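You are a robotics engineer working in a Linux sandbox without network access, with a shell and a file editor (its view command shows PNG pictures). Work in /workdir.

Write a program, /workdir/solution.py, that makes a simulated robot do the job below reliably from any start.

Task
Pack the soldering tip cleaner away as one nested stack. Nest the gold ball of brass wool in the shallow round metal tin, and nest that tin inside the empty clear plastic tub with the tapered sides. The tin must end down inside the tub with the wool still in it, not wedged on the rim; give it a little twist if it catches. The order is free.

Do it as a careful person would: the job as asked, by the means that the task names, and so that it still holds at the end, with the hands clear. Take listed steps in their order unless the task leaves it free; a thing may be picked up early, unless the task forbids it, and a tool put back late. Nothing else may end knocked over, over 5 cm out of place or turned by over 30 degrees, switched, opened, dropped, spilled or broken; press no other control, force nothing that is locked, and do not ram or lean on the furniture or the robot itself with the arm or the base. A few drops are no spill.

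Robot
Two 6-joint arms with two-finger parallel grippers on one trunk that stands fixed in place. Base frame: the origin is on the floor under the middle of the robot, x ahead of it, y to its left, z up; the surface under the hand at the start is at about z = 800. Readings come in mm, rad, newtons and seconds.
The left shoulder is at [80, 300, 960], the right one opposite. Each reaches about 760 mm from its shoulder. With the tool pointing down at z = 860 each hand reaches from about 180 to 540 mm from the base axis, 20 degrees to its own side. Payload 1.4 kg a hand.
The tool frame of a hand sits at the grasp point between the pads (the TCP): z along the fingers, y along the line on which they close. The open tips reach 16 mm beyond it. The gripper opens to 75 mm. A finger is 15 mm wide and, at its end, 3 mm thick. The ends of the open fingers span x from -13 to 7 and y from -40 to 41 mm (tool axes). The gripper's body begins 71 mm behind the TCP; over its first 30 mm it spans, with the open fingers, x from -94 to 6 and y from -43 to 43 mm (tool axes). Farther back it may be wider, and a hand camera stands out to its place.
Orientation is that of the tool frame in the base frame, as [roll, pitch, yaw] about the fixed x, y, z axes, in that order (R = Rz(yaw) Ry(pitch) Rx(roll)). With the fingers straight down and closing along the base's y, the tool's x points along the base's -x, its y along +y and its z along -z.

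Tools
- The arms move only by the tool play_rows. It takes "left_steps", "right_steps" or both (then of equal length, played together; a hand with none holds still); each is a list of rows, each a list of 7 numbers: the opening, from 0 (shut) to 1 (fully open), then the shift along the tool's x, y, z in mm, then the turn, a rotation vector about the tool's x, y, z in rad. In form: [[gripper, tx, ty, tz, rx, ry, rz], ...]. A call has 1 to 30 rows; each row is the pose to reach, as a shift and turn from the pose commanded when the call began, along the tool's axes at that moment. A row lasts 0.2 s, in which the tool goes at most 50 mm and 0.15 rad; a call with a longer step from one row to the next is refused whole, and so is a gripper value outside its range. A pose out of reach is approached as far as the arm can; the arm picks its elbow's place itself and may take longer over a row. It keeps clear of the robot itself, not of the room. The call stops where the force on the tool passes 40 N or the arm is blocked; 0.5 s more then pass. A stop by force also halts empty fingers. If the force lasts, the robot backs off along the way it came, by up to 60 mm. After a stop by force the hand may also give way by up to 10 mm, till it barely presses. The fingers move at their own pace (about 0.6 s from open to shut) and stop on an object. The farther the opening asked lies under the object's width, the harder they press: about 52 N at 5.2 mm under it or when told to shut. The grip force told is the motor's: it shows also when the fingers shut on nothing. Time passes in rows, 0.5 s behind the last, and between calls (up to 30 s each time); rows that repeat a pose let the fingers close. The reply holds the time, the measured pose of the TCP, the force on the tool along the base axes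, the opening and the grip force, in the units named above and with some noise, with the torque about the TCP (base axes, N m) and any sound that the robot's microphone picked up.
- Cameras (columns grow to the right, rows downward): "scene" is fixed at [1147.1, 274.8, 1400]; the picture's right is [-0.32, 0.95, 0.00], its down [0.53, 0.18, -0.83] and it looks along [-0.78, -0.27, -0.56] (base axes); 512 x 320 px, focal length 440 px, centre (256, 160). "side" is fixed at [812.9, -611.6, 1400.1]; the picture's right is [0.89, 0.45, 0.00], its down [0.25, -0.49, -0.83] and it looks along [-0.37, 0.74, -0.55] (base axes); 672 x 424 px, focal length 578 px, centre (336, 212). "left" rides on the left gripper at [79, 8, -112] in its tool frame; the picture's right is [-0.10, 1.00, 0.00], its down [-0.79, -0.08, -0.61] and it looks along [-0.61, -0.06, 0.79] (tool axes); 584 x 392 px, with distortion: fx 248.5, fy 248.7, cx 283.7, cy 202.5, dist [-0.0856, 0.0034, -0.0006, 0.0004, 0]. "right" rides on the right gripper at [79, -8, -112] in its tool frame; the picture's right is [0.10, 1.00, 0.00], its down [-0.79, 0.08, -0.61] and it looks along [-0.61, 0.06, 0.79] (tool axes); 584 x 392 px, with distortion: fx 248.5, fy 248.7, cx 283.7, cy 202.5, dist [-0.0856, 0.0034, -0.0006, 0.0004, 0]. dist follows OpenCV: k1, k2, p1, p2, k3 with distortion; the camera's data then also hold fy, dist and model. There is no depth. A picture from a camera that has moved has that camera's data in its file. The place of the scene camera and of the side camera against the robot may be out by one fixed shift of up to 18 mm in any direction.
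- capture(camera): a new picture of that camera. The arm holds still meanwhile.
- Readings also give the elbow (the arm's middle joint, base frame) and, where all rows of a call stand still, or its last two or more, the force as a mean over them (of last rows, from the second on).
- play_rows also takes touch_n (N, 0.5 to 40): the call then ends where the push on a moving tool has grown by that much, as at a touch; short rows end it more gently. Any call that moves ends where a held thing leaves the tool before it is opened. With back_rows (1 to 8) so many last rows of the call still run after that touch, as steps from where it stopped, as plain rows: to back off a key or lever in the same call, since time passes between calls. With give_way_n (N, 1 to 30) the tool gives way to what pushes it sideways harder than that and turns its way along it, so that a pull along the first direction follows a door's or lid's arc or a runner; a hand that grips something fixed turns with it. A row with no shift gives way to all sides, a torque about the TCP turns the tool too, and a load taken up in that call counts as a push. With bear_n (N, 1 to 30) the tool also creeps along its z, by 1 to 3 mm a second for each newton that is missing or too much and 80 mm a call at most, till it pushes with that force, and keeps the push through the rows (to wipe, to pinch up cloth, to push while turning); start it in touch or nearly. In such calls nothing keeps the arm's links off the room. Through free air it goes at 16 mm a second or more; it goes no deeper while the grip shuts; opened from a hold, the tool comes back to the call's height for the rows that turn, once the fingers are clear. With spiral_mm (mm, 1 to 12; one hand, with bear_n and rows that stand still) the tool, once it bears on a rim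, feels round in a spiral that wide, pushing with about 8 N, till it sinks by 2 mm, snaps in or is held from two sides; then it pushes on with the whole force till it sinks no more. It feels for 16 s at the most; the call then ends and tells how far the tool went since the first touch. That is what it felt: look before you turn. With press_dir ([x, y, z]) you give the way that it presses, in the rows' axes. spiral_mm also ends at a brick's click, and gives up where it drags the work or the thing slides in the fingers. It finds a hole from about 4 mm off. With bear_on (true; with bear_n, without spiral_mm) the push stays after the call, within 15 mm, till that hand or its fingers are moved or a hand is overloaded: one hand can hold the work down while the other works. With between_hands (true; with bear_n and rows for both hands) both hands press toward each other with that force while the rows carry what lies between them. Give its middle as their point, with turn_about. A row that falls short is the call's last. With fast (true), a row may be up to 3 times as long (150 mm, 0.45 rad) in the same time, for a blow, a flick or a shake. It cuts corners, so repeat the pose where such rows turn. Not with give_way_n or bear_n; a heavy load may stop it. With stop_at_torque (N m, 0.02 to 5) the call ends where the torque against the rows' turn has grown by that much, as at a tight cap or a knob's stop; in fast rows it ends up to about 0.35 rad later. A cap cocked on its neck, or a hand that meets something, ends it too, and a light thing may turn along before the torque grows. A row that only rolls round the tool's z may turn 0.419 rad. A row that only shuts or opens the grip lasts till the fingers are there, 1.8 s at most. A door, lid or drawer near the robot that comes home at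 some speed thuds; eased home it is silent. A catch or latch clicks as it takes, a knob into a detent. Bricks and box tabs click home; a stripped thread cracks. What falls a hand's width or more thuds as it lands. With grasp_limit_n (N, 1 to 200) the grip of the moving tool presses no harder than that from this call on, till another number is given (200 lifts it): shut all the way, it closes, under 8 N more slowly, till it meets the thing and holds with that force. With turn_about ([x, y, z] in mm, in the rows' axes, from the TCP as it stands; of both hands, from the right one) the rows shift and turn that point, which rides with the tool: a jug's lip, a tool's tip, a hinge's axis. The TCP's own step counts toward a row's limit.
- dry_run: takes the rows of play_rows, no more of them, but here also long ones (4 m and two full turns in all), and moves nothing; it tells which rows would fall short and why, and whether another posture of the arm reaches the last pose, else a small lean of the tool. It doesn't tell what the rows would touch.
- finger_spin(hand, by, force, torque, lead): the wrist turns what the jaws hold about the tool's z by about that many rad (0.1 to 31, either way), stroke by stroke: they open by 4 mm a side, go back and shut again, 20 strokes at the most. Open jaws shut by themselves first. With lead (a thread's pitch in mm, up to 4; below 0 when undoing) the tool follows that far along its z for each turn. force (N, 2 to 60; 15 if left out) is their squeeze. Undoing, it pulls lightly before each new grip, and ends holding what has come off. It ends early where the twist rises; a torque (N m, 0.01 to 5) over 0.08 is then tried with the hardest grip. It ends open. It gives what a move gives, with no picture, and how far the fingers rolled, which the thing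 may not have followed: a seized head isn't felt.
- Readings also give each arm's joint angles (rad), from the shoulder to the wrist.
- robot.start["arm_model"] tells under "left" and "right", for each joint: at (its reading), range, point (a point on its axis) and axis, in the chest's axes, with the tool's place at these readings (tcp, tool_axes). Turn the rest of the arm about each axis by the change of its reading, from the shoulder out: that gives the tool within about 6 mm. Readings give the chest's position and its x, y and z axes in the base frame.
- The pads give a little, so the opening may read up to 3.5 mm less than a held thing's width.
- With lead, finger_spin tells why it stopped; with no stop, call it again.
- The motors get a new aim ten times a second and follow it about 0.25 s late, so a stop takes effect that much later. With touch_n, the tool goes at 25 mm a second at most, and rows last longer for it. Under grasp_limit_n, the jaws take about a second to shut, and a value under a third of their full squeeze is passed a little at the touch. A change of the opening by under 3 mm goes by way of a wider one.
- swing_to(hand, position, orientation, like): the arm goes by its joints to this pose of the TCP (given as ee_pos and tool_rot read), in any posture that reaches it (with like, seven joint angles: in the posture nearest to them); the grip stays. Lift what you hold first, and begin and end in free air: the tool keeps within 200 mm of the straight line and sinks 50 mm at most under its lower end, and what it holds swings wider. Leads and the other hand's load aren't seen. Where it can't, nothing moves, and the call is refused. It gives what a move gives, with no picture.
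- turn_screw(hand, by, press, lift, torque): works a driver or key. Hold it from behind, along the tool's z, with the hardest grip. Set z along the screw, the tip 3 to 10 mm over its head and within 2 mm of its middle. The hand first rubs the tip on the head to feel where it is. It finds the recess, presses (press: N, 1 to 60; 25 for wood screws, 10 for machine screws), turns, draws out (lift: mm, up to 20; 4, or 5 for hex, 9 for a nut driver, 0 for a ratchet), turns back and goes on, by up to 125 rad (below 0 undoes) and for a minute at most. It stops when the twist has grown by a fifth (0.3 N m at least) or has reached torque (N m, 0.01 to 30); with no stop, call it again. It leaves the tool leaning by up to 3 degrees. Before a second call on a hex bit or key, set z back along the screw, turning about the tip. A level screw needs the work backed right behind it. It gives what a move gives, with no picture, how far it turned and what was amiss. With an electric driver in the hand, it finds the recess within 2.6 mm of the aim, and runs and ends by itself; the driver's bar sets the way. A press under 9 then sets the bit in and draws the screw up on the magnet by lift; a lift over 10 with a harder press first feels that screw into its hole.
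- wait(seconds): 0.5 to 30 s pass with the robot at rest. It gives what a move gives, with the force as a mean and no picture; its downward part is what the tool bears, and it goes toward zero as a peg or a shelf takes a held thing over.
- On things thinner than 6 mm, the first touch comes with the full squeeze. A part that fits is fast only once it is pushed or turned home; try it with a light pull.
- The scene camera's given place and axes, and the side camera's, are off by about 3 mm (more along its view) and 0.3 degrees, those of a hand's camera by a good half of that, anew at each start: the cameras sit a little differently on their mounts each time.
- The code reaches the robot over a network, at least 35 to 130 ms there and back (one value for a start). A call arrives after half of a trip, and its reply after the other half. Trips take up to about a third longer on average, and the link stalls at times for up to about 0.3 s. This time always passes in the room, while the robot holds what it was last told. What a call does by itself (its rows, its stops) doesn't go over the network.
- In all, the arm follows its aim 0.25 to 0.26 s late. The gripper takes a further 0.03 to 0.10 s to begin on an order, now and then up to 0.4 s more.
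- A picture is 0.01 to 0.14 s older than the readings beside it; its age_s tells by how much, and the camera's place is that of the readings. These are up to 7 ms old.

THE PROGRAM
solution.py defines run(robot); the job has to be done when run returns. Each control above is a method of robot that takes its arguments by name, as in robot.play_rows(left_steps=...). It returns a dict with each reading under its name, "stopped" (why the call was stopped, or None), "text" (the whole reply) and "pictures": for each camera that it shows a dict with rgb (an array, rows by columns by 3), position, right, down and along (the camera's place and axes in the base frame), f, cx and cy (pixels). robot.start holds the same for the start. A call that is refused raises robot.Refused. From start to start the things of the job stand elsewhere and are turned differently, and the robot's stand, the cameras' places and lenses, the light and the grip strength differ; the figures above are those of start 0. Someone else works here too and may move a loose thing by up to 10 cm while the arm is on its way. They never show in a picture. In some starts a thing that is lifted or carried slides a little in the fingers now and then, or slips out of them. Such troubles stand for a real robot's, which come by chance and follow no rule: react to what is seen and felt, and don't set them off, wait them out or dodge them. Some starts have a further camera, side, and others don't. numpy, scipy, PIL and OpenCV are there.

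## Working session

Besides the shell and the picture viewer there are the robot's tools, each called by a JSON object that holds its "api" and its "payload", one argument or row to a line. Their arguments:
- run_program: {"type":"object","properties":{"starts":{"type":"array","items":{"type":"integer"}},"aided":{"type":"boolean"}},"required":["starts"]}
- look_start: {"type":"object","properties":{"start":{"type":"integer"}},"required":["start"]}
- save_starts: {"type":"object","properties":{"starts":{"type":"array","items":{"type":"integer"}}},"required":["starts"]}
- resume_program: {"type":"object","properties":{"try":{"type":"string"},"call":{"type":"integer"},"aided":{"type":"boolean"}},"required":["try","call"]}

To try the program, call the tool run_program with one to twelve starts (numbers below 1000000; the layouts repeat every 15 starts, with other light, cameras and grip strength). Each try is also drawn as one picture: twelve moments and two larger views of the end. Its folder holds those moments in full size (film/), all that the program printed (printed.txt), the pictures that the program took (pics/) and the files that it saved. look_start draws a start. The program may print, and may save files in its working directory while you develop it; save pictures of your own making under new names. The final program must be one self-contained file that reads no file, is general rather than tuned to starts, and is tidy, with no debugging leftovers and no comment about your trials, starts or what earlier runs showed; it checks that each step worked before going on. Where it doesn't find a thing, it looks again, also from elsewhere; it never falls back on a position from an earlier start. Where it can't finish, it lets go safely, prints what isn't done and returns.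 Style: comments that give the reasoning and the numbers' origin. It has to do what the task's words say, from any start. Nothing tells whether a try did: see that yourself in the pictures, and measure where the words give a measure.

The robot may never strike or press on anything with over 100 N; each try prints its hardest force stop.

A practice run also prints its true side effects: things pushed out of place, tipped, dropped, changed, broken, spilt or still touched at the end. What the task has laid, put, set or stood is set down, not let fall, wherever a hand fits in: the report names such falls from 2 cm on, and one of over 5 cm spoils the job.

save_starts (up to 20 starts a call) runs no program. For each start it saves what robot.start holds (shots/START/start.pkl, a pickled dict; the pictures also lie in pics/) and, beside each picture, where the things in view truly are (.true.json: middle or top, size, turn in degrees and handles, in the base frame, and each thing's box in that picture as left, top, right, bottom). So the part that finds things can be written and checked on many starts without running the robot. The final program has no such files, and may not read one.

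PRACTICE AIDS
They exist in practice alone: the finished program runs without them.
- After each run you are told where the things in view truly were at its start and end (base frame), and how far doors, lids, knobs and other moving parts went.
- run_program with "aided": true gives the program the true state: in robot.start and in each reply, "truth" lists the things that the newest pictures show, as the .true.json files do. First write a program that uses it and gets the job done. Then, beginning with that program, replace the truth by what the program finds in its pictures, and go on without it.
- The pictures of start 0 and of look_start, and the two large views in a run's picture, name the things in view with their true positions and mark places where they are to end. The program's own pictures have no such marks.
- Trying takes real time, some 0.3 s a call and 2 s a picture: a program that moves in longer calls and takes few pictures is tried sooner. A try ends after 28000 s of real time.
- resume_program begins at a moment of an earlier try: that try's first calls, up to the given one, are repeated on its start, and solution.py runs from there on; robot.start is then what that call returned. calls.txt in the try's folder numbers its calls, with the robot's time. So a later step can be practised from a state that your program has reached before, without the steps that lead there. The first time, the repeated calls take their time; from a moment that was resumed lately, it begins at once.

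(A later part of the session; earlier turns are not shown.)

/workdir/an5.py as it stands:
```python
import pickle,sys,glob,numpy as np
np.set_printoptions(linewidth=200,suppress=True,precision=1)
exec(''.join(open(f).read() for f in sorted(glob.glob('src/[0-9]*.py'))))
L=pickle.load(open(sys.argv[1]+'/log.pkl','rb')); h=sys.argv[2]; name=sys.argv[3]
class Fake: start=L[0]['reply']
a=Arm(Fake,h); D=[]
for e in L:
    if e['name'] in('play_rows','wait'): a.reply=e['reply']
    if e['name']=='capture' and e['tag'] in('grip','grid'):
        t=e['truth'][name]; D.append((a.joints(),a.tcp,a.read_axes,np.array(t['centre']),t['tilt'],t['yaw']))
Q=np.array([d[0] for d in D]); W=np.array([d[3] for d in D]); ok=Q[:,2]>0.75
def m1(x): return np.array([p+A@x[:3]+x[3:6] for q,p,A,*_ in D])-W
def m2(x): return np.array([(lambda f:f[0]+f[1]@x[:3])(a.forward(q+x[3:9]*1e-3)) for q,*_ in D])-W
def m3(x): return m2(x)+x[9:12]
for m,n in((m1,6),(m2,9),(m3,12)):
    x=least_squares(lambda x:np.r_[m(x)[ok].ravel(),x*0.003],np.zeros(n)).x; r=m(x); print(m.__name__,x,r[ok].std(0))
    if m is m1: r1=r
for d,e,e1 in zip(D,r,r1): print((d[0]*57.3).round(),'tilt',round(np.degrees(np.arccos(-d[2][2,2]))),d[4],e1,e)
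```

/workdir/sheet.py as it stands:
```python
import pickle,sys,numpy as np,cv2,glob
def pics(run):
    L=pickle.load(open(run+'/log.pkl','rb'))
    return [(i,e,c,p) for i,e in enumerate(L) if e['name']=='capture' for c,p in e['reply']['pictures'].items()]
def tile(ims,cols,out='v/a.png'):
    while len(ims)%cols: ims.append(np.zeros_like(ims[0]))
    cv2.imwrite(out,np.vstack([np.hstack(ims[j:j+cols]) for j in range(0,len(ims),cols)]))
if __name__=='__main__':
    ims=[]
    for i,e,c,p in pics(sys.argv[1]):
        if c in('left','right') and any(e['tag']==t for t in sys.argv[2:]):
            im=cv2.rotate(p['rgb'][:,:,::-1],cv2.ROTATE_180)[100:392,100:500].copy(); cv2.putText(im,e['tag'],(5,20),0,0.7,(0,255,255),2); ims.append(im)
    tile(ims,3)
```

```bash
cd /workdir; python3 an5.py $(ls -d runs/*|tail -1) left "tip cleaner tin"
```

```text
m1 [32.   2.   9.7 21.3 -0.9 -8.2] [0.8 1.  1.1]
m2 [  70.3  -64.9   -8.6  -10.3   36.1  -37.3 -162.5  416.6    2.4] [1.3 4.  2.4]
m3 [ 31.4  16.    9.5  -1.5   8.   -8.2   2.9 -82.8   1.   19.9  -0.5  -6.6] [0.7 1.  0.9]
[29. 57. 61. 13. 92.  3.] tilt 49 0 [-0.  -0.8  1.6] [-0.6 -0.5  0.8]
[29. 54. 46. 30. 92.  3.] tilt 49 0 [ 1.1 -0.5  1.3] [ 0.6 -0.3  0.6]
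[25. 43. 71. 18. 91.  2.] tilt 48 1 [0.2 1.  0.9] [0.1 1.  0.6]
[25. 32. 90. 11. 91.  2.] tilt 48 1 [ 0.2 -0.3  0.8] [ 0.3 -0.5  0.8]
[ 25.  11. 118.   3.  91.   2.] tilt 49 1 [-0.1  1.4  0. ] [0.2 1.  0.7]
[ 25.   8. 132. -22.  90.   2.] tilt 62 13 [ 0.1  1.3 -1.4] [ 0.6  0.8 -0.6]
[ 25.  17. 104.  22.  91.   2.] tilt 37 12 [-0.6 -0.5 -0.4] [-0.5 -0.8  0.1]
[25. 30. 80. 47. 91.  2.] tilt 22 27 [-0.2 -1.3  0.2] [-0.3 -1.6  0.4]
[25. 29. 85. 54. 91.  2.] tilt 12 37 [ 0.1 -0.9  1.3] [-0.1 -1.1  1.7]
[ 25.   4. 102.  37.  91.   2.] tilt 36 13 [-0.5  0.9 -0.6] [-0.3  0.4  0.4]
[25. 23. 81. 40. 90.  2.] tilt 36 13 [-0.2  0.5 -0.5] [-0.1  0.2 -0.2]
[ 25.  11. 103.  15.  91.   2.] tilt 51 2 [-0.3  0.8 -0.7] [-0.   0.4 -0.1]
[ 40.  16. 114.  -2.  91.   2.] tilt 52 2 [-1.5 -0.2  0.4] [-1.5 -0.9  0.9]
[40. 32. 91.  5. 90.  2.] tilt 52 3 [-0.8 -0.5  1.5] [-0.8 -1.   1.5]
[35. 46. 67. 15. 91.  2.] tilt 52 2 [1.1 1.6 1.8] [0.9 1.4 1.4]
[25. 46. 68. 15. 91.  2.] tilt 52 2 [ 0.5  1.3 -0.2] [ 0.3  1.5 -0.7]
[15. 46. 67. 15. 91.  2.] tilt 52 3 [-0.1  1.3 -1. ] [-0.2  1.6 -1.4]
[ 5. 32. 89.  8. 91.  2.] tilt 51 3 [-0.5  1.2 -0.8] [-0.4  1.6 -0.8]
[ -0.  15. 113.   1.  90.   2.] tilt 52 3 [-0.1  0.9 -1.9] [ 0.3  1.4 -1.3]
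[-10.   9. 119.  15.  91.   2.] tilt 38 11 [-0.8  1.  -1.1] [-0.4  1.6 -0.3]
[ 0. 29. 88. 51. 90.  2.] tilt 12 37 [ 0.7 -0.6 -0.2] [ 0.7 -0.3  0.1]
[ 20.  17. 114.  -7.  90.   2.] tilt 56 7 [-0.9 -0.6 -2.6] [-0.4 -0.8 -2.1]
[20. 38. 84.  1. 91.  2.] tilt 57 8 [-1.7 -1.6 -1.2] [-1.5 -1.5 -1.4]
[20. 47. 68.  7. 91.  2.] tilt 57 8 [-0.8 -1.  -0.7] [-0.8 -0.8 -1.1]
[20. 54. 56. 13. 91.  2.] tilt 56 7 [ 0.8 -0.1 -0.2] [ 0.6  0.2 -0.8]
[20. 58. 51. 15. 90.  2.] tilt 56 7 [ 1.1 -1.9  0.7] [ 0.8 -1.5 -0. ]
[20. 62. 45. 16. 91.  2.] tilt 56 7 [ 2.4 -1.3  0.4] [ 1.9 -0.8 -0.4]
[20. 56. 59. 10. 90.  2.] tilt 55 6 [1.  0.2 1.5] [0.7 0.5 0.9]
[20. 48. 68.  7. 91.  2.] tilt 57 8 [-0.1 -1.4  1.1] [-0.2 -1.1  0.6]
```

```bash
cd /workdir; python3 -c "
from sheet import *
P={e['tag']:p for i,e,c,p in pics('runs/008_start13') if c in('left','right')}
Q={e['tag']:p for i,e,c,p in pics('runs/009_start13')}
def crop(p,x,y):
    im=cv2.rotate(p['rgb'][:,:,::-1],cv2.ROTATE_180)[y-55:y+55,x-70:x+70]
    im=(255*np.clip(im/200.,0,1)**0.6).astype(np.uint8)
    return cv2.resize(im,None,fx=3.6,fy=3.6,interpolation=cv2.INTER_CUBIC)
tile([crop(P['w pick 30'],300,262),crop(P['w pick 0'],300,235),crop(P['w lift'],300,235),crop(P['w carry 2'],300,265),crop(Q['pick 60'],320,305),crop(Q['pick 30'],310,275),crop(Q['pick 0'],295,240),crop(P['t pick 30'],322,285),crop(P['w check'],300,290)],3)
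"
```

```text
(no output)
```

View /workdir/v/a.png

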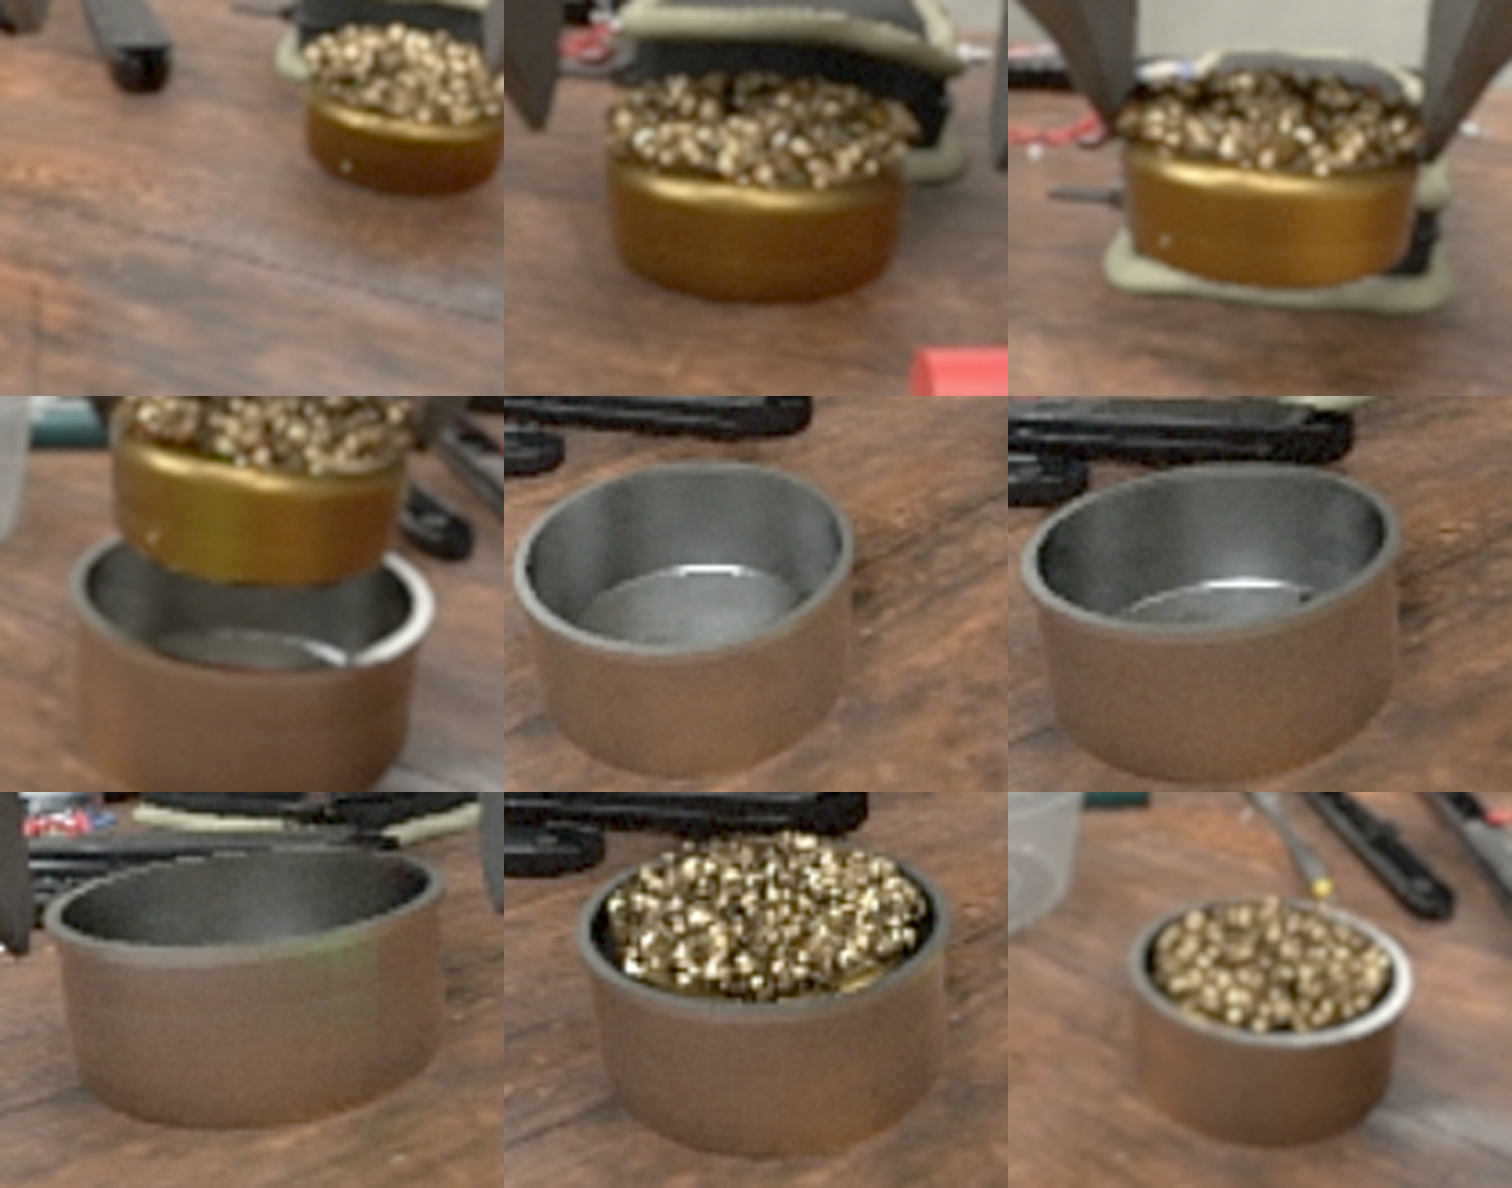

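```bash
cd /workdir && ls -la . src runs && cat mk.sh && cat src/00_head.py src/10_view.py src/20_track.py
```

```text
.:
total 96
drwxr-xr-x  8 agent agent  4096 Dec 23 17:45 .
drwxr-xr-x 22 root  root   4096 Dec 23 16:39 ..
-rw-r--r--  1 agent agent   869 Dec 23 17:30 an1.py
-rw-r--r--  1 agent agent  1206 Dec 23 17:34 an2.py
-rw-r--r--  1 agent agent   700 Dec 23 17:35 an3.py
-rw-r--r--  1 agent agent  1343 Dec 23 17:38 an4.py
-rw-r--r--  1 agent agent  1107 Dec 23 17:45 an5.py
-rw-r--r--  1 agent agent  3236 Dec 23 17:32 ba.py
-rw-r--r--  1 agent agent  1214 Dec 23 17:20 common.py
-rw-r--r--  1 agent agent  2554 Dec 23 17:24 exp_base.py
-rw-r--r--  1 agent agent  1253 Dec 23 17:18 kin.py
-rwxr-xr-x  1 agent agent   162 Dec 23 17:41 mk.sh
drwxr-xr-x  2 agent agent  4096 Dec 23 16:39 pics
drwxr-xr-x 12 agent agent  4096 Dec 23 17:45 runs
-rw-r--r--  1 agent agent   716 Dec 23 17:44 sheet.py
drwxr-xr-x 22 agent agent  4096 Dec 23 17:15 shots
-rw-r--r--  1 agent agent 16452 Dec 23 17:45 solution.py
drwxr-xr-x  2 agent agent  4096 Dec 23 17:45 src
drwxr-xr-x  3 agent agent  4096 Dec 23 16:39 start0
drwxr-xr-x  2 agent agent  4096 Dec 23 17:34 v

runs:
total 48
drwxr-xr-x 12 agent agent 4096 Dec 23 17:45 .
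drwxr-xr-x  8 agent agent 4096 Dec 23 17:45 ..
drwxr-xr-x  4 agent agent 4096 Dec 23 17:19 002_start0
drwxr-xr-x  4 agent agent 4096 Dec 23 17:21 003_start0
drwxr-xr-x  4 agent agent 4096 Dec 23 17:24 004_start0
drwxr-xr-x  4 agent agent 4096 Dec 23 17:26 005_start0
drwxr-xr-x  4 agent agent 4096 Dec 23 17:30 006_start12
drwxr-xr-x  4 agent agent 4096 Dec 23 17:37 007_start0
drwxr-xr-x  4 agent agent 4096 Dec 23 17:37 007_start21
drwxr-xr-x  4 agent agent 4096 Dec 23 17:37 007_start37
drwxr-xr-x  4 agent agent 4096 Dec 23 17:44 008_start13
drwxr-xr-x  4 agent agent 4096 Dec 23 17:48 009_start13

src:
total 44
drwxr-xr-x 2 agent agent 4096 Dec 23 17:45 .
drwxr-xr-x 8 agent agent 4096 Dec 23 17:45 ..
-rw-r--r-- 1 agent agent  732 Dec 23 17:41 00_head.py
-rw-r--r-- 1 agent agent 1806 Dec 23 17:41 10_view.py
-rw-r--r-- 1 agent agent 4980 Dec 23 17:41 20_track.py
-rw-r--r-- 1 agent agent 6003 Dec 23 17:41 40_arm.py
-rw-r--r-- 1 agent agent 1702 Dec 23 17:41 dev_rec.py
-rw-r--r-- 1 agent agent 2978 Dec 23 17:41 exp1.py
-rw-r--r-- 1 agent agent 1229 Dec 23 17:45 exp2.py
#!/bin/bash
cd /workdir; cat src/[0-9]*.py $(for f in "$@"; do echo src/$f.py; done) > solution.py; python3 -c "import ast;ast.parse(open('solution.py').read())"
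import cv2
import numpy as np
from scipy.optimize import least_squares
from scipy.spatial.transform import Rotation

UP = np.array([0.0, 0.0, 1.0])
TABLE = 800.0


def turn(vector):
    """Rotation matrix of a rotation vector."""
    return cv2.Rodrigues(np.asarray(vector, float))[0]


def turn_vector(matrix):
    return Rotation.from_matrix(matrix).as_rotvec()


def unit(v):
    return v / np.linalg.norm(v, axis=-1, keepdims=True)


def heading(azimuth):
    return np.array([np.cos(azimuth), np.sin(azimuth), 0.0])


def tool_axes(azimuth, tilt):
    """Tool leaning by `tilt` from straight down toward `azimuth`, fingers closing level."""
    return turn(UP * azimuth) @ turn([0.0, -tilt, 0.0]) @ np.diag([-1.0, 1.0, -1.0])


class View:
    """A picture with its camera's lens and pose, and the bench's height as that pose has it."""

    def __init__(self, picture):
        self.rgb = np.ascontiguousarray(picture["rgb"], np.uint8)
        self.focal = np.array([picture["f"], picture.get("fy") or picture["f"]], float)
        self.centre = np.array([picture["cx"], picture["cy"]], float)
        dist = picture.get("dist")
        self.dist = np.zeros(5) if dist is None else np.array(dist, float)
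        self.place = np.array(picture["position"], float)
        axes = np.array([picture["right"], picture["down"], picture["along"]], float).T
        self.axes = Rotation.from_matrix(axes).as_matrix()
        self.table = TABLE

    def project(self, points):
        """Pixels of base-frame points; points far outside the view land outside the picture."""
        c = (np.asarray(points, float) - self.place) @ self.axes
        depth = np.maximum(c[..., 2], 1e-6)
        x, y = np.clip(c[..., 0] / depth, -1.6, 1.6), np.clip(c[..., 1] / depth, -1.2, 1.2)
        k1, k2, p1, p2, k3 = self.dist
        r2 = x * x + y * y
        gain = 1 + r2 * (k1 + r2 * (k2 + r2 * k3))
        u = x * gain + 2 * p1 * x * y + p2 * (r2 + 2 * x * x)
        v = y * gain + 2 * p2 * x * y + p1 * (r2 + 2 * y * y)
        return np.stack([u, v], -1) * self.focal + self.centre

    def rays(self, pixels):
        """Unit rays, in the camera's axes, through these pixels."""
        lens = np.array([[self.focal[0], 0, self.centre[0]], [0, self.focal[1], self.centre[1]], [0, 0, 1]])
        flat = cv2.undistortPointsIter(np.asarray(pixels, float).reshape(-1, 1, 2), lens, self.dist,
                                       None, None, (cv2.TERM_CRITERIA_COUNT, 20, 0)).reshape(-1, 2)
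        return unit(np.c_[flat, np.ones(len(flat))])


class Tracker:
    """Finds how a hand is truly turned, and how high it is, from its own last few pictures.

    The hand's read place is good to a few mm but its read axes are out by up to 6 degrees.
    Features followed from picture to picture must fit the known travel of the hand, and most
    of them must lie on one level plane, the bench: that fixes all three angles and the height.
    """

    WINDOW = 5

    def __init__(self):
        self.sift = cv2.SIFT_create(nfeatures=1500, contrastThreshold=0.01)
        self.frames = []
        self.pairs = []
        self.error = np.zeros(3)
        self.table = TABLE
        self.support = 0

    def features(self, view):
        grey = cv2.cvtColor(view.rgb, cv2.COLOR_RGB2GRAY)
        grey = (255 * (grey / 255.0) ** 0.7).astype(np.uint8)
        mask = np.full(grey.shape, 255, np.uint8)
        outline = np.array([(200, 135), (370, 135), (490, 270), (430, 392), (130, 392), (80, 280)])
        cv2.fillPoly(mask, [outline], 0)
        points, words = self.sift.detectAndCompute(grey, mask)
        if len(points) < 10:
            return np.zeros((0, 3)), None
        return view.rays([p.pt for p in points]), words

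    @staticmethod
    def match(a, b):
        if a["words"] is None or b["words"] is None:
            return None
        found = cv2.BFMatcher().knnMatch(a["words"], b["words"], k=2)
        good = [m for m, n in found if m.distance < 0.75 * n.distance]
        if len(good) < 15:
            return None
        ra, rb = a["rays"][[m.queryIdx for m in good]], b["rays"][[m.trainIdx for m in good]]
        _, fits = cv2.findEssentialMat(ra[:, :2] / ra[:, 2:], rb[:, :2] / rb[:, 2:], np.eye(3),
                                       cv2.RANSAC, 0.999, 0.004)
        if fits is None or np.count_nonzero(fits) < 12:
            return None
        return ra[fits.ravel() > 0], rb[fits.ravel() > 0]

    @staticmethod
    def camera(frame, error, own):
        fix = turn(own[3:]) @ frame["tool"] @ turn(error) @ frame["tool"].T
        return frame["tcp"] + own[:3] + fix @ frame["arm"], fix @ frame["axes"], fix

    def residuals(self, x, soft):
        owns = x[4:].reshape(-1, 6)
        cams = {f["id"]: self.camera(f, x[:3], own) for f, own in zip(self.frames, owns)}
        out = []
        for i, j, ra, rb in self.pairs:
            (pa, axes_a, _), (pb, axes_b, _) = cams[i], cams[j]
            a, b, base = ra @ axes_a.T, rb @ axes_b.T, unit(pb - pa)
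            na, nb = np.cross(base, a), np.cross(base, b)
            across = np.sum(na * b, 1) / np.sqrt(np.sum(na * na + nb * nb, 1) + 1e-9)
            spot = pa + a * ((x[3] - pa[2]) / np.minimum(a[:, 2], -0.05))[:, None]
            along = np.sum(unit(spot - pb) * np.cross(unit(nb), b), 1)
            out += [across / 0.0012, along[ra @ self.downs[i] > 0.15] / 0.0018]
        r = np.concatenate(out) / soft
        r = np.sign(r) * np.sqrt(2 * np.log1p(r * r / 2))
        return np.r_[r, (owns / [1.0, 1.0, 1.0, 0.008, 0.008, 0.008]).ravel(),
                     (x[:3] - self.error) / self.spread, (x[3] - self.table) / (self.spread * 150)]

    def add(self, view, tcp, tool):
        """Takes in a picture; corrects its pose; returns the tool's true axes."""
        rays, words = self.features(view)
        frame = dict(id=self.frames[-1]["id"] + 1 if self.frames else 0, rays=rays, words=words, tcp=tcp,
                     tool=tool, arm=view.place - tcp, axes=view.axes, own=np.zeros(6))
        if self.frames and np.linalg.norm(tcp - self.frames[-1]["tcp"]) < 12:
            gone = self.frames.pop()
            self.pairs = [p for p in self.pairs if p[1] != gone["id"]]
        for old in self.frames[-3:]:
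            pair = self.match(old, frame) if np.linalg.norm(old["tcp"] - tcp) > 8 else None
            if pair:
                self.pairs.append((old["id"], frame["id"], *pair))
        self.frames = (self.frames + [frame])[-self.WINDOW:]
        self.pairs = [p for p in self.pairs if p[0] >= self.frames[0]["id"]]
        if self.pairs:
            self.spread = 0.012 if self.support > 200 else 0.1
            self.downs = {f["id"]: -self.camera(f, self.error, f["own"])[1][2] for f in self.frames}
            x = np.r_[self.error, self.table, np.ravel([f["own"] for f in self.frames])]
            scale = np.r_[[0.01] * 3, 1.0, [1.0, 1.0, 1.0, 0.01, 0.01, 0.01] * len(self.frames)]
            for soft in (6.0, 2.0, 1.0):
                x = least_squares(self.residuals, x, args=(soft,), x_scale=scale, max_nfev=12).x
            self.error, self.table = x[:3], x[3]
            for f, own in zip(self.frames, x[4:].reshape(-1, 6)):
                f["own"] = own
            if len(self.pairs) >= 2:
                self.support = max(self.support, sum(len(p[2]) for p in self.pairs))
        place, view.axes, fix = self.camera(frame, self.error, frame["own"])
        view.place = place - frame["own"][:3]
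        view.table = self.table - frame["own"][2]
        return fix @ tool
```

```bash
cd /workdir && cat src/40_arm.py src/dev_rec.py src/exp1.py
```

```text
class Arm:
    """One arm: kinematics, moves that allow for the joints' friction, and its camera."""

    BAND = np.array([2.5, 14.0, 4.5, 4.0, 3.0, 4.0]) * 1e-3

    def __init__(self, robot, side):
        self.robot, self.side, self.reply = robot, side, robot.start
        model = robot.start["arm_model"][side]
        self.used = [i for i, (low, high) in enumerate(model["range"]) if high > low]
        chest = np.array(robot.start["chest position"], float)
        self.home = np.array(model["at"])[self.used]
        self.limits = np.array(model["range"])[self.used]
        self.points = np.array(model["point"])[self.used] + chest
        self.hinges = unit(np.array(model["axis"])[self.used])
        self.model_tcp = np.array(model["tcp"]) + chest
        self.model_axes = Rotation.from_matrix(np.array(model["tool_axes"]).T).as_matrix()
        self.play = np.zeros(6)
        self.opening = 1.0
        self.tracker = Tracker()
        self.skew = np.eye(3)
        self.table = TABLE
        self.rest = self.tcp, self.axes

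    @property
    def tcp(self):
        return np.array(self.reply[self.side + "_ee_pos"], float)

    @property
    def read_axes(self):
        return Rotation.from_euler("xyz", self.reply[self.side + "_tool_rot"]).as_matrix()

    @property
    def axes(self):
        return self.read_axes @ self.skew

    @property
    def width(self):
        return self.reply[self.side + "_gripper_width"]

    def azimuth(self, point):
        d = np.asarray(point[:2]) - self.points[0, :2]
        return np.arctan2(d[1], d[0])

    def forward(self, q):
        """TCP, tool axes and Jacobian at these joint angles."""
        rot, shift, hinges, points = np.eye(3), np.zeros(3), [], []
        for point, hinge, angle in zip(self.points, self.hinges, q - self.home):
            points.append(rot @ point + shift)
            hinges.append(rot @ hinge)
            rot = rot @ turn(hinge * angle)
            shift = points[-1] - rot @ point
        tcp = rot @ self.model_tcp + shift
        return tcp, rot @ self.model_axes, np.c_[np.cross(hinges, tcp - np.array(points)), hinges].T

    def inverse(self, tcp, axes, q):
        """Joint angles for a pose, sought from q, and whether they reach it."""
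        weight = np.array([1, 1, 1, 200, 200, 200.0])
        low, high = self.limits[:, 0].copy(), self.limits[:, 1]
        low[2] = 0.3
        for _ in range(40):
            p, rot, jac = self.forward(q)
            miss = np.r_[tcp - p, turn_vector(axes @ rot.T)] * weight
            if np.abs(miss).max() < 0.01:
                return q, True
            jac = jac * weight[:, None]
            step = np.linalg.solve(jac.T @ jac + 4 * np.eye(6), jac.T @ miss)
            q = np.clip(q + step * min(1, 0.4 / np.abs(step).max()), low, high)
        return q, False

    def joints(self):
        read = np.array(self.reply[self.side + "_joint angles"])[self.used]
        return self.inverse(self.tcp, self.read_axes, read)[0]

    def follow(self, path, **options):
        """Plays joint-space waypoints, each joint led by its dead band the way it is to turn."""
        q = self.joints()
        base, base_axes, _ = self.forward(q + self.play)
        rows, play = [], self.play
        for goal in path:
            share = np.minimum(1, np.abs(goal - q) / 0.002)
            play = play + (np.sign(goal - q) * self.BAND - play) * share
            q = goal
            p, rot, _ = self.forward(q + play)
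            rows.append([float(v) for v in (self.opening, *base_axes.T @ (p - base), *turn_vector(base_axes.T @ rot))])
        self.reply = self.robot.play_rows(**{self.side + "_steps": rows + rows[-1:]}, **options)
        self.play = np.clip(play + q - self.joints(), -self.BAND, self.BAND)
        return not self.reply["stopped"]

    def move(self, tcp, axes=None, pace=25.0, **options):
        """Straight to a pose (true axes), at `pace` mm a row."""
        start, start_axes, q = self.tcp, self.read_axes, self.joints()
        swing = np.zeros(3) if axes is None else turn_vector(axes @ self.skew.T @ start_axes.T)
        count = int(np.clip(np.ceil(max(np.linalg.norm(tcp - start) / pace, np.linalg.norm(swing) / 0.09)), 1, 29))
        path = []
        for share in np.arange(1, count + 1) / count:
            q, _ = self.inverse(start + (tcp - start) * share, turn(swing * share) @ start_axes, q)
            path.append(q)
        return self.follow(path, **options)

    def nudge(self, tcp, axes):
        """A small step toward a pose that puts the place before the axes and spares the joints."""
        q = self.joints()
        weight = np.array([3, 3, 2, 150, 150, 150.0])
        jac = self.forward(q)[2] * weight[:, None]
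        miss = np.r_[tcp - self.tcp, turn_vector(axes @ self.axes.T)] * weight
        step = np.linalg.solve(jac.T @ jac + 60.0 ** 2 * np.eye(6), jac.T @ miss)
        return self.follow([q + step / 2, q + step])

    def settle(self, tcp, axes, level=1.0, height=1.5, tries=5):
        """Closes in on a pose till it is within `level` mm across and `height` mm up or down."""
        for _ in range(tries + 1):
            miss = tcp - self.tcp
            if np.linalg.norm(miss[:2]) <= level and abs(miss[2]) <= height:
                return True
            if _ == tries:
                break
            if np.linalg.norm(miss) > 8:
                self.move(tcp, axes, pace=12.0)
            else:
                self.nudge(tcp, axes)
        return False

    def grip(self, width, force=None):
        self.opening = float(np.clip(width / 75.0, 0, 1))
        options = {} if force is None else {"grasp_limit_n": force}
        self.reply = self.robot.play_rows(**{self.side + "_steps": [[self.opening] + [0.0] * 6] * 3}, **options)

    def look(self):
        view = View(self.robot.capture(camera=self.side)["pictures"][self.side])
        self.skew = self.read_axes.T @ self.tracker.add(view, self.tcp, self.read_axes)
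        self.table = view.table
        return view


import pickle, time as _time
class Rec:
    """dev only: records calls, readings and truth"""
    def __init__(s, robot):
        s.r=robot; s.start=robot.start; s.Refused=robot.Refused; s.log=[]; s.th={}; s.tag=''; s.last=robot.start; s.note('start',{},robot.start)
    def note(s,name,kw,r):
        t=r.get('truth') or []
        if isinstance(t,dict): t=t['things']
        for x in t: s.th[x['name']]=x
        s.log.append(dict(name=name,kw=kw,tag=s.tag,reply={k:v for k,v in r.items() if k!='truth'},truth={k:dict(v) for k,v in s.th.items()}))
    def __getattr__(s,name):
        def f(**kw):
            r=getattr(s.r,name)(**kw); s.note(name,kw,r); return r
        return f
    def T(s,n): return np.array(s.th[{'w':'brass wool','t':'tip cleaner tin','u':'plastic tub'}[n]]['centre'],float)
    def ts(s):
        return ' '.join(f"{n[-3:]}{'%d,%d,%d'%tuple(s.th[n]['centre'])}/{s.th[n]['tilt']}" for n in('brass wool','tip cleaner tin','plastic tub') if n in s.th)
    def say(s,*a): s.lines.append(' '.join(str(x) for x in a))
    lines=[]
    def save(s):
        pickle.dump(s.log,open('log.pkl','wb')); open('notes.txt','w').write('\n'.join(s.lines)+'\n')
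_look=Arm.look
def _look2(self):
    t=_time.process_time(); v=_look(self)
    self.robot.log[-1].update(view=dict(place=v.place,axes=v.axes,table=v.table),tcp=self.tcp,tool=self.axes,width=self.width)
    k=self.tracker
    self.robot.say('   look',self.side,self.robot.tag,'err',np.degrees(k.error).round(1),'skew',np.degrees(turn_vector(self.skew)).round(1),'table %.1f'%v.table,[len(p[2]) for p in k.pairs if p[1]==k.frames[-1]['id']],'j3 %.2f'%self.joints()[2],'%.1fs'%(_time.process_time()-t))
    return v
Arm.look=_look2

TIP=np.array([6.0,0,16.0])
def need(arm,pts):
    for t in np.radians(np.arange(30,62)):
        ok=True
        for p in pts:
            A=tool_axes(arm.azimuth(p),t)
            for ax,lim in ((A,0.6),(A@arm.skew.T,0.7)):
                q,r=arm.inverse(p-A@TIP,ax,arm.home); ok&=r and q[2]>lim
        if ok: return t
    return t
def run(robot):
  R=Rec(robot); R.lines=[]
  try:
    arms=[Arm(R,s) for s in ('left','right')]
    def survey(a):
        sg=1 if a.side=='left' else -1
        for p,az,t in (((420,230*sg,990),-0.3,0.5),((470,130*sg,990),-0.45,0.55),((510,160*sg,935),-0.45,0.65)):
            a.move(np.array(p,float),tool_axes(az*sg,t),pace=35); R.tag='survey'; a.look()
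    def park(a):
        a.move(a.tcp+UP*20-heading(a.azimuth(a.tcp))*80); a.move(a.rest[0]+UP*60,tool_axes(0,0.3),pace=35)
    def job(src,dst,h_tip,h_rim):
        def pts(): return [R.T(src)*[1,1,0]+UP*(800+h_tip+40),R.T(dst)*[1,1,0]+UP*(800+h_tip+h_rim+12)]
        a=min(arms,key=lambda a:need(a,pts())); survey(a)
        for back,up in ((40,80),(10,60),(10,60),(0,30),(0,0)):
            s=R.T(src); t=need(a,pts()); az=a.azimuth(s); A=tool_axes(az,t)
            g=np.r_[s[:2],a.table+h_tip]-A@TIP-heading(az)*back+UP*up
            ok=a.settle(g,A,2 if up else 1,3 if up else 1); R.tag=f'{src} pick {up}'; a.look()
        R.say(src,a.side,'tilt',np.degrees(t),ok,(a.tcp-g).round(1),R.ts())
        a.grip(0,25); R.tag=f'{src} grip'; a.look(); off=R.T(src)-a.tcp
        R.say('grip',a.width,R.ts(),'in tool',(a.axes.T@off).round(1))
        a.move(a.tcp+UP*(h_rim+12),A,pace=12); R.tag=f'{src} lift'; a.look(); R.say('lift',a.width,R.ts(),(R.T(src)-a.tcp-off).round(1))
        for k,side in enumerate((70,0,0)):
            d=R.T(dst); s=R.T(src); A=tool_axes(a.azimuth(d),t); v=(d-s)*[1,1,0]
            if side: v=v-unit(v)*side
            a.settle(a.tcp+v+UP*(800+h_rim+10+13-s[2]),A); R.tag=f'{src} carry {k}'; a.look(); R.say('carry',a.width,R.ts(),(R.T(src)-a.tcp-off).round(1))
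        for i in range(11 if dst=='u' else 6):
            e=(R.T(dst)-R.T(src))*[1,1,0]; p=a.tcp
            if dst=='u': e=e+heading(a.azimuth(p))*2
            a.nudge(p+np.clip(e,-2,2)-UP*4.5,A); R.say('down',(a.tcp-p).round(1),a.reply[a.side+'_force'],R.ts())
            if i%3==2: R.tag=f'{src} down {i}'; a.look()
            if i>2 and p[2]-a.tcp[2]<1.0: break
        R.tag=f'{src} low'; a.look(); R.capture(camera='scene')
        a.grip(a.width+7); R.say('open',a.width,R.ts()); R.tag=f'{src} open'; a.look()
        a.move(a.tcp+UP*30-heading(a.azimuth(a.tcp))*5,A,pace=8); R.say('up',R.ts()); R.tag=f'{src} up'; a.look()
        a.grip(75); a.move(a.tcp+UP*40-heading(a.azimuth(a.tcp))*30,A); R.tag=f'{src} check'; a.look()
        a.move(a.tcp+UP*50-heading(a.azimuth(a.tcp))*30,tool_axes(a.azimuth(a.tcp),0.6)); R.tag=f'{src} check2'; a.look()
        park(a); R.capture(camera='scene')
    job('w','t',13,25)
    job('t','u',16,47)
    print(R.ts())
  finally: R.save()
```

```bash
cd /workdir && cat common.py sheet.py an5.py src/exp2.py
```

```text
import pickle,json,glob,numpy as np,cv2
NAMES=['brass wool','tip cleaner tin','plastic tub']
def load(i):
    s=pickle.load(open(f'shots/{i}/start.pkl','rb'))
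    th={}
    for f in glob.glob(f'shots/{i}/pics/*.true.json'):
        for t in json.load(open(f))['things']:
            th.setdefault(t['name'],t)
    return s,th
def proj(p,P):
    P=np.asarray(P,float)-np.asarray(p['position'])
    z=P@np.asarray(p['along']); x=P@np.asarray(p['right'])/z; y=P@np.asarray(p['down'])/z
    if p.get('dist') is not None:
        k1,k2,p1,p2,k3=p['dist']; r2=x*x+y*y; g=1+k1*r2+k2*r2*r2+k3*r2**3
        x,y=x*g+2*p1*x*y+p2*(r2+2*x*x), y*g+p1*(r2+2*y*y)+2*p2*x*y
    return np.stack([p['f']*x+p['cx'],p.get('fy',p['f'])*y+p['cy']],-1)
def circ(c,r,z,n=72):
    a=np.linspace(0,2*np.pi,n,endpoint=False); return np.stack([c[0]+r*np.cos(a),c[1]+r*np.sin(a),np.full(n,z)],-1)
def loadpic(path):
    p=json.load(open(path+'.json')); p['rgb']=cv2.imread(path+'.png')[:,:,::-1].copy()
    for k in ('position','right','down','along'): p[k]=np.array(p[k])
    return p
def draw(im,uv,col,S=1):
    for u in uv:
        if np.all(np.abs(u)<3000): cv2.circle(im,(int(round((u[0]+.5)*S-.5)),int(round((u[1]+.5)*S-.5))),1,col,-1)
import pickle,sys,numpy as np,cv2,glob
def pics(run):
    L=pickle.load(open(run+'/log.pkl','rb'))
    return [(i,e,c,p) for i,e in enumerate(L) if e['name']=='capture' for c,p in e['reply']['pictures'].items()]
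def tile(ims,cols,out='v/a.png'):
    while len(ims)%cols: ims.append(np.zeros_like(ims[0]))
    cv2.imwrite(out,np.vstack([np.hstack(ims[j:j+cols]) for j in range(0,len(ims),cols)]))
if __name__=='__main__':
    ims=[]
    for i,e,c,p in pics(sys.argv[1]):
        if c in('left','right') and any(e['tag']==t for t in sys.argv[2:]):
            im=cv2.rotate(p['rgb'][:,:,::-1],cv2.ROTATE_180)[100:392,100:500].copy(); cv2.putText(im,e['tag'],(5,20),0,0.7,(0,255,255),2); ims.append(im)
    tile(ims,3)
import pickle,sys,glob,numpy as np
np.set_printoptions(linewidth=200,suppress=True,precision=1)
exec(''.join(open(f).read() for f in sorted(glob.glob('src/[0-9]*.py'))))
L=pickle.load(open(sys.argv[1]+'/log.pkl','rb')); h=sys.argv[2]; name=sys.argv[3]
class Fake: start=L[0]['reply']
a=Arm(Fake,h); D=[]
for e in L:
    if e['name'] in('play_rows','wait'): a.reply=e['reply']
    if e['name']=='capture' and e['tag'] in('grip','grid'):
        t=e['truth'][name]; D.append((a.joints(),a.tcp,a.read_axes,np.array(t['centre']),t['tilt'],t['yaw']))
Q=np.array([d[0] for d in D]); W=np.array([d[3] for d in D]); ok=Q[:,2]>0.75
def m1(x): return np.array([p+A@x[:3]+x[3:6] for q,p,A,*_ in D])-W
def m2(x): return np.array([(lambda f:f[0]+f[1]@x[:3])(a.forward(q+x[3:9]*1e-3)) for q,*_ in D])-W
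def m3(x): return m2(x)+x[9:12]
for m,n in((m1,6),(m2,9),(m3,12)):
    x=least_squares(lambda x:np.r_[m(x)[ok].ravel(),x*0.003],np.zeros(n)).x; r=m(x); print(m.__name__,x,r[ok].std(0))
    if m is m1: r1=r
for d,e,e1 in zip(D,r,r1): print((d[0]*57.3).round(),'tilt',round(np.degrees(np.arccos(-d[2][2,2]))),d[4],e1,e)

TIP=np.array([6.0,0,16.0])
def run(robot):
  R=Rec(robot); R.lines=[]
  try:
    a=Arm(R,'left'); a.skew=turn(np.radians([0.5,6.8,1.9])); t=np.radians(42)
    cap=lambda: R.capture(camera='left')
    for back,up in ((40,80),(10,60),(0,30),(0,0)):
        s=R.T('t'); az=a.azimuth(s); A=tool_axes(az,t)
        g=np.r_[s[:2],819+14]-A@TIP-heading(az)*back+UP*up-heading(az+np.pi/2)*14
        a.settle(g,A,2,2); R.tag=f'pick {up}'; cap()
    a.grip(0,40); R.tag='grip'; cap(); print(a.width,R.ts())
    a.move(a.tcp+UP*80,A); R.tag='grid'; cap()
    G=[(600,-25,42,920),(550,-25,42,920),(450,-25,42,920),(450,-25,55,920),(450,-25,30,920),(450,-25,15,920),(400,-25,5,900),(400,-25,30,990),(480,-25,30,990),(480,-25,45,990),
       (480,-40,45,920),(560,-40,45,920),(620,-35,45,920),(620,-25,45,920),(620,-15,45,920),(560,-5,45,930),(480,0,45,930),(400,10,30,900),(400,0,5,890),(500,-20,50,930),(600,-20,50,920),(640,-20,50,920),(660,-20,50,920),(670,-20,50,910),(680,-20,50,900),(660,-20,50,900),(640,-20,50,910)]
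    for r,az,t,z in G:
        az=np.radians(az); a.move(np.r_[a.points[0,:2],z]+heading(az)*r,tool_axes(az,np.radians(t))); R.tag='moved'; cap(); a.reply=R.wait(seconds=0.5); R.tag='grid'; cap()
  finally: R.save()
```

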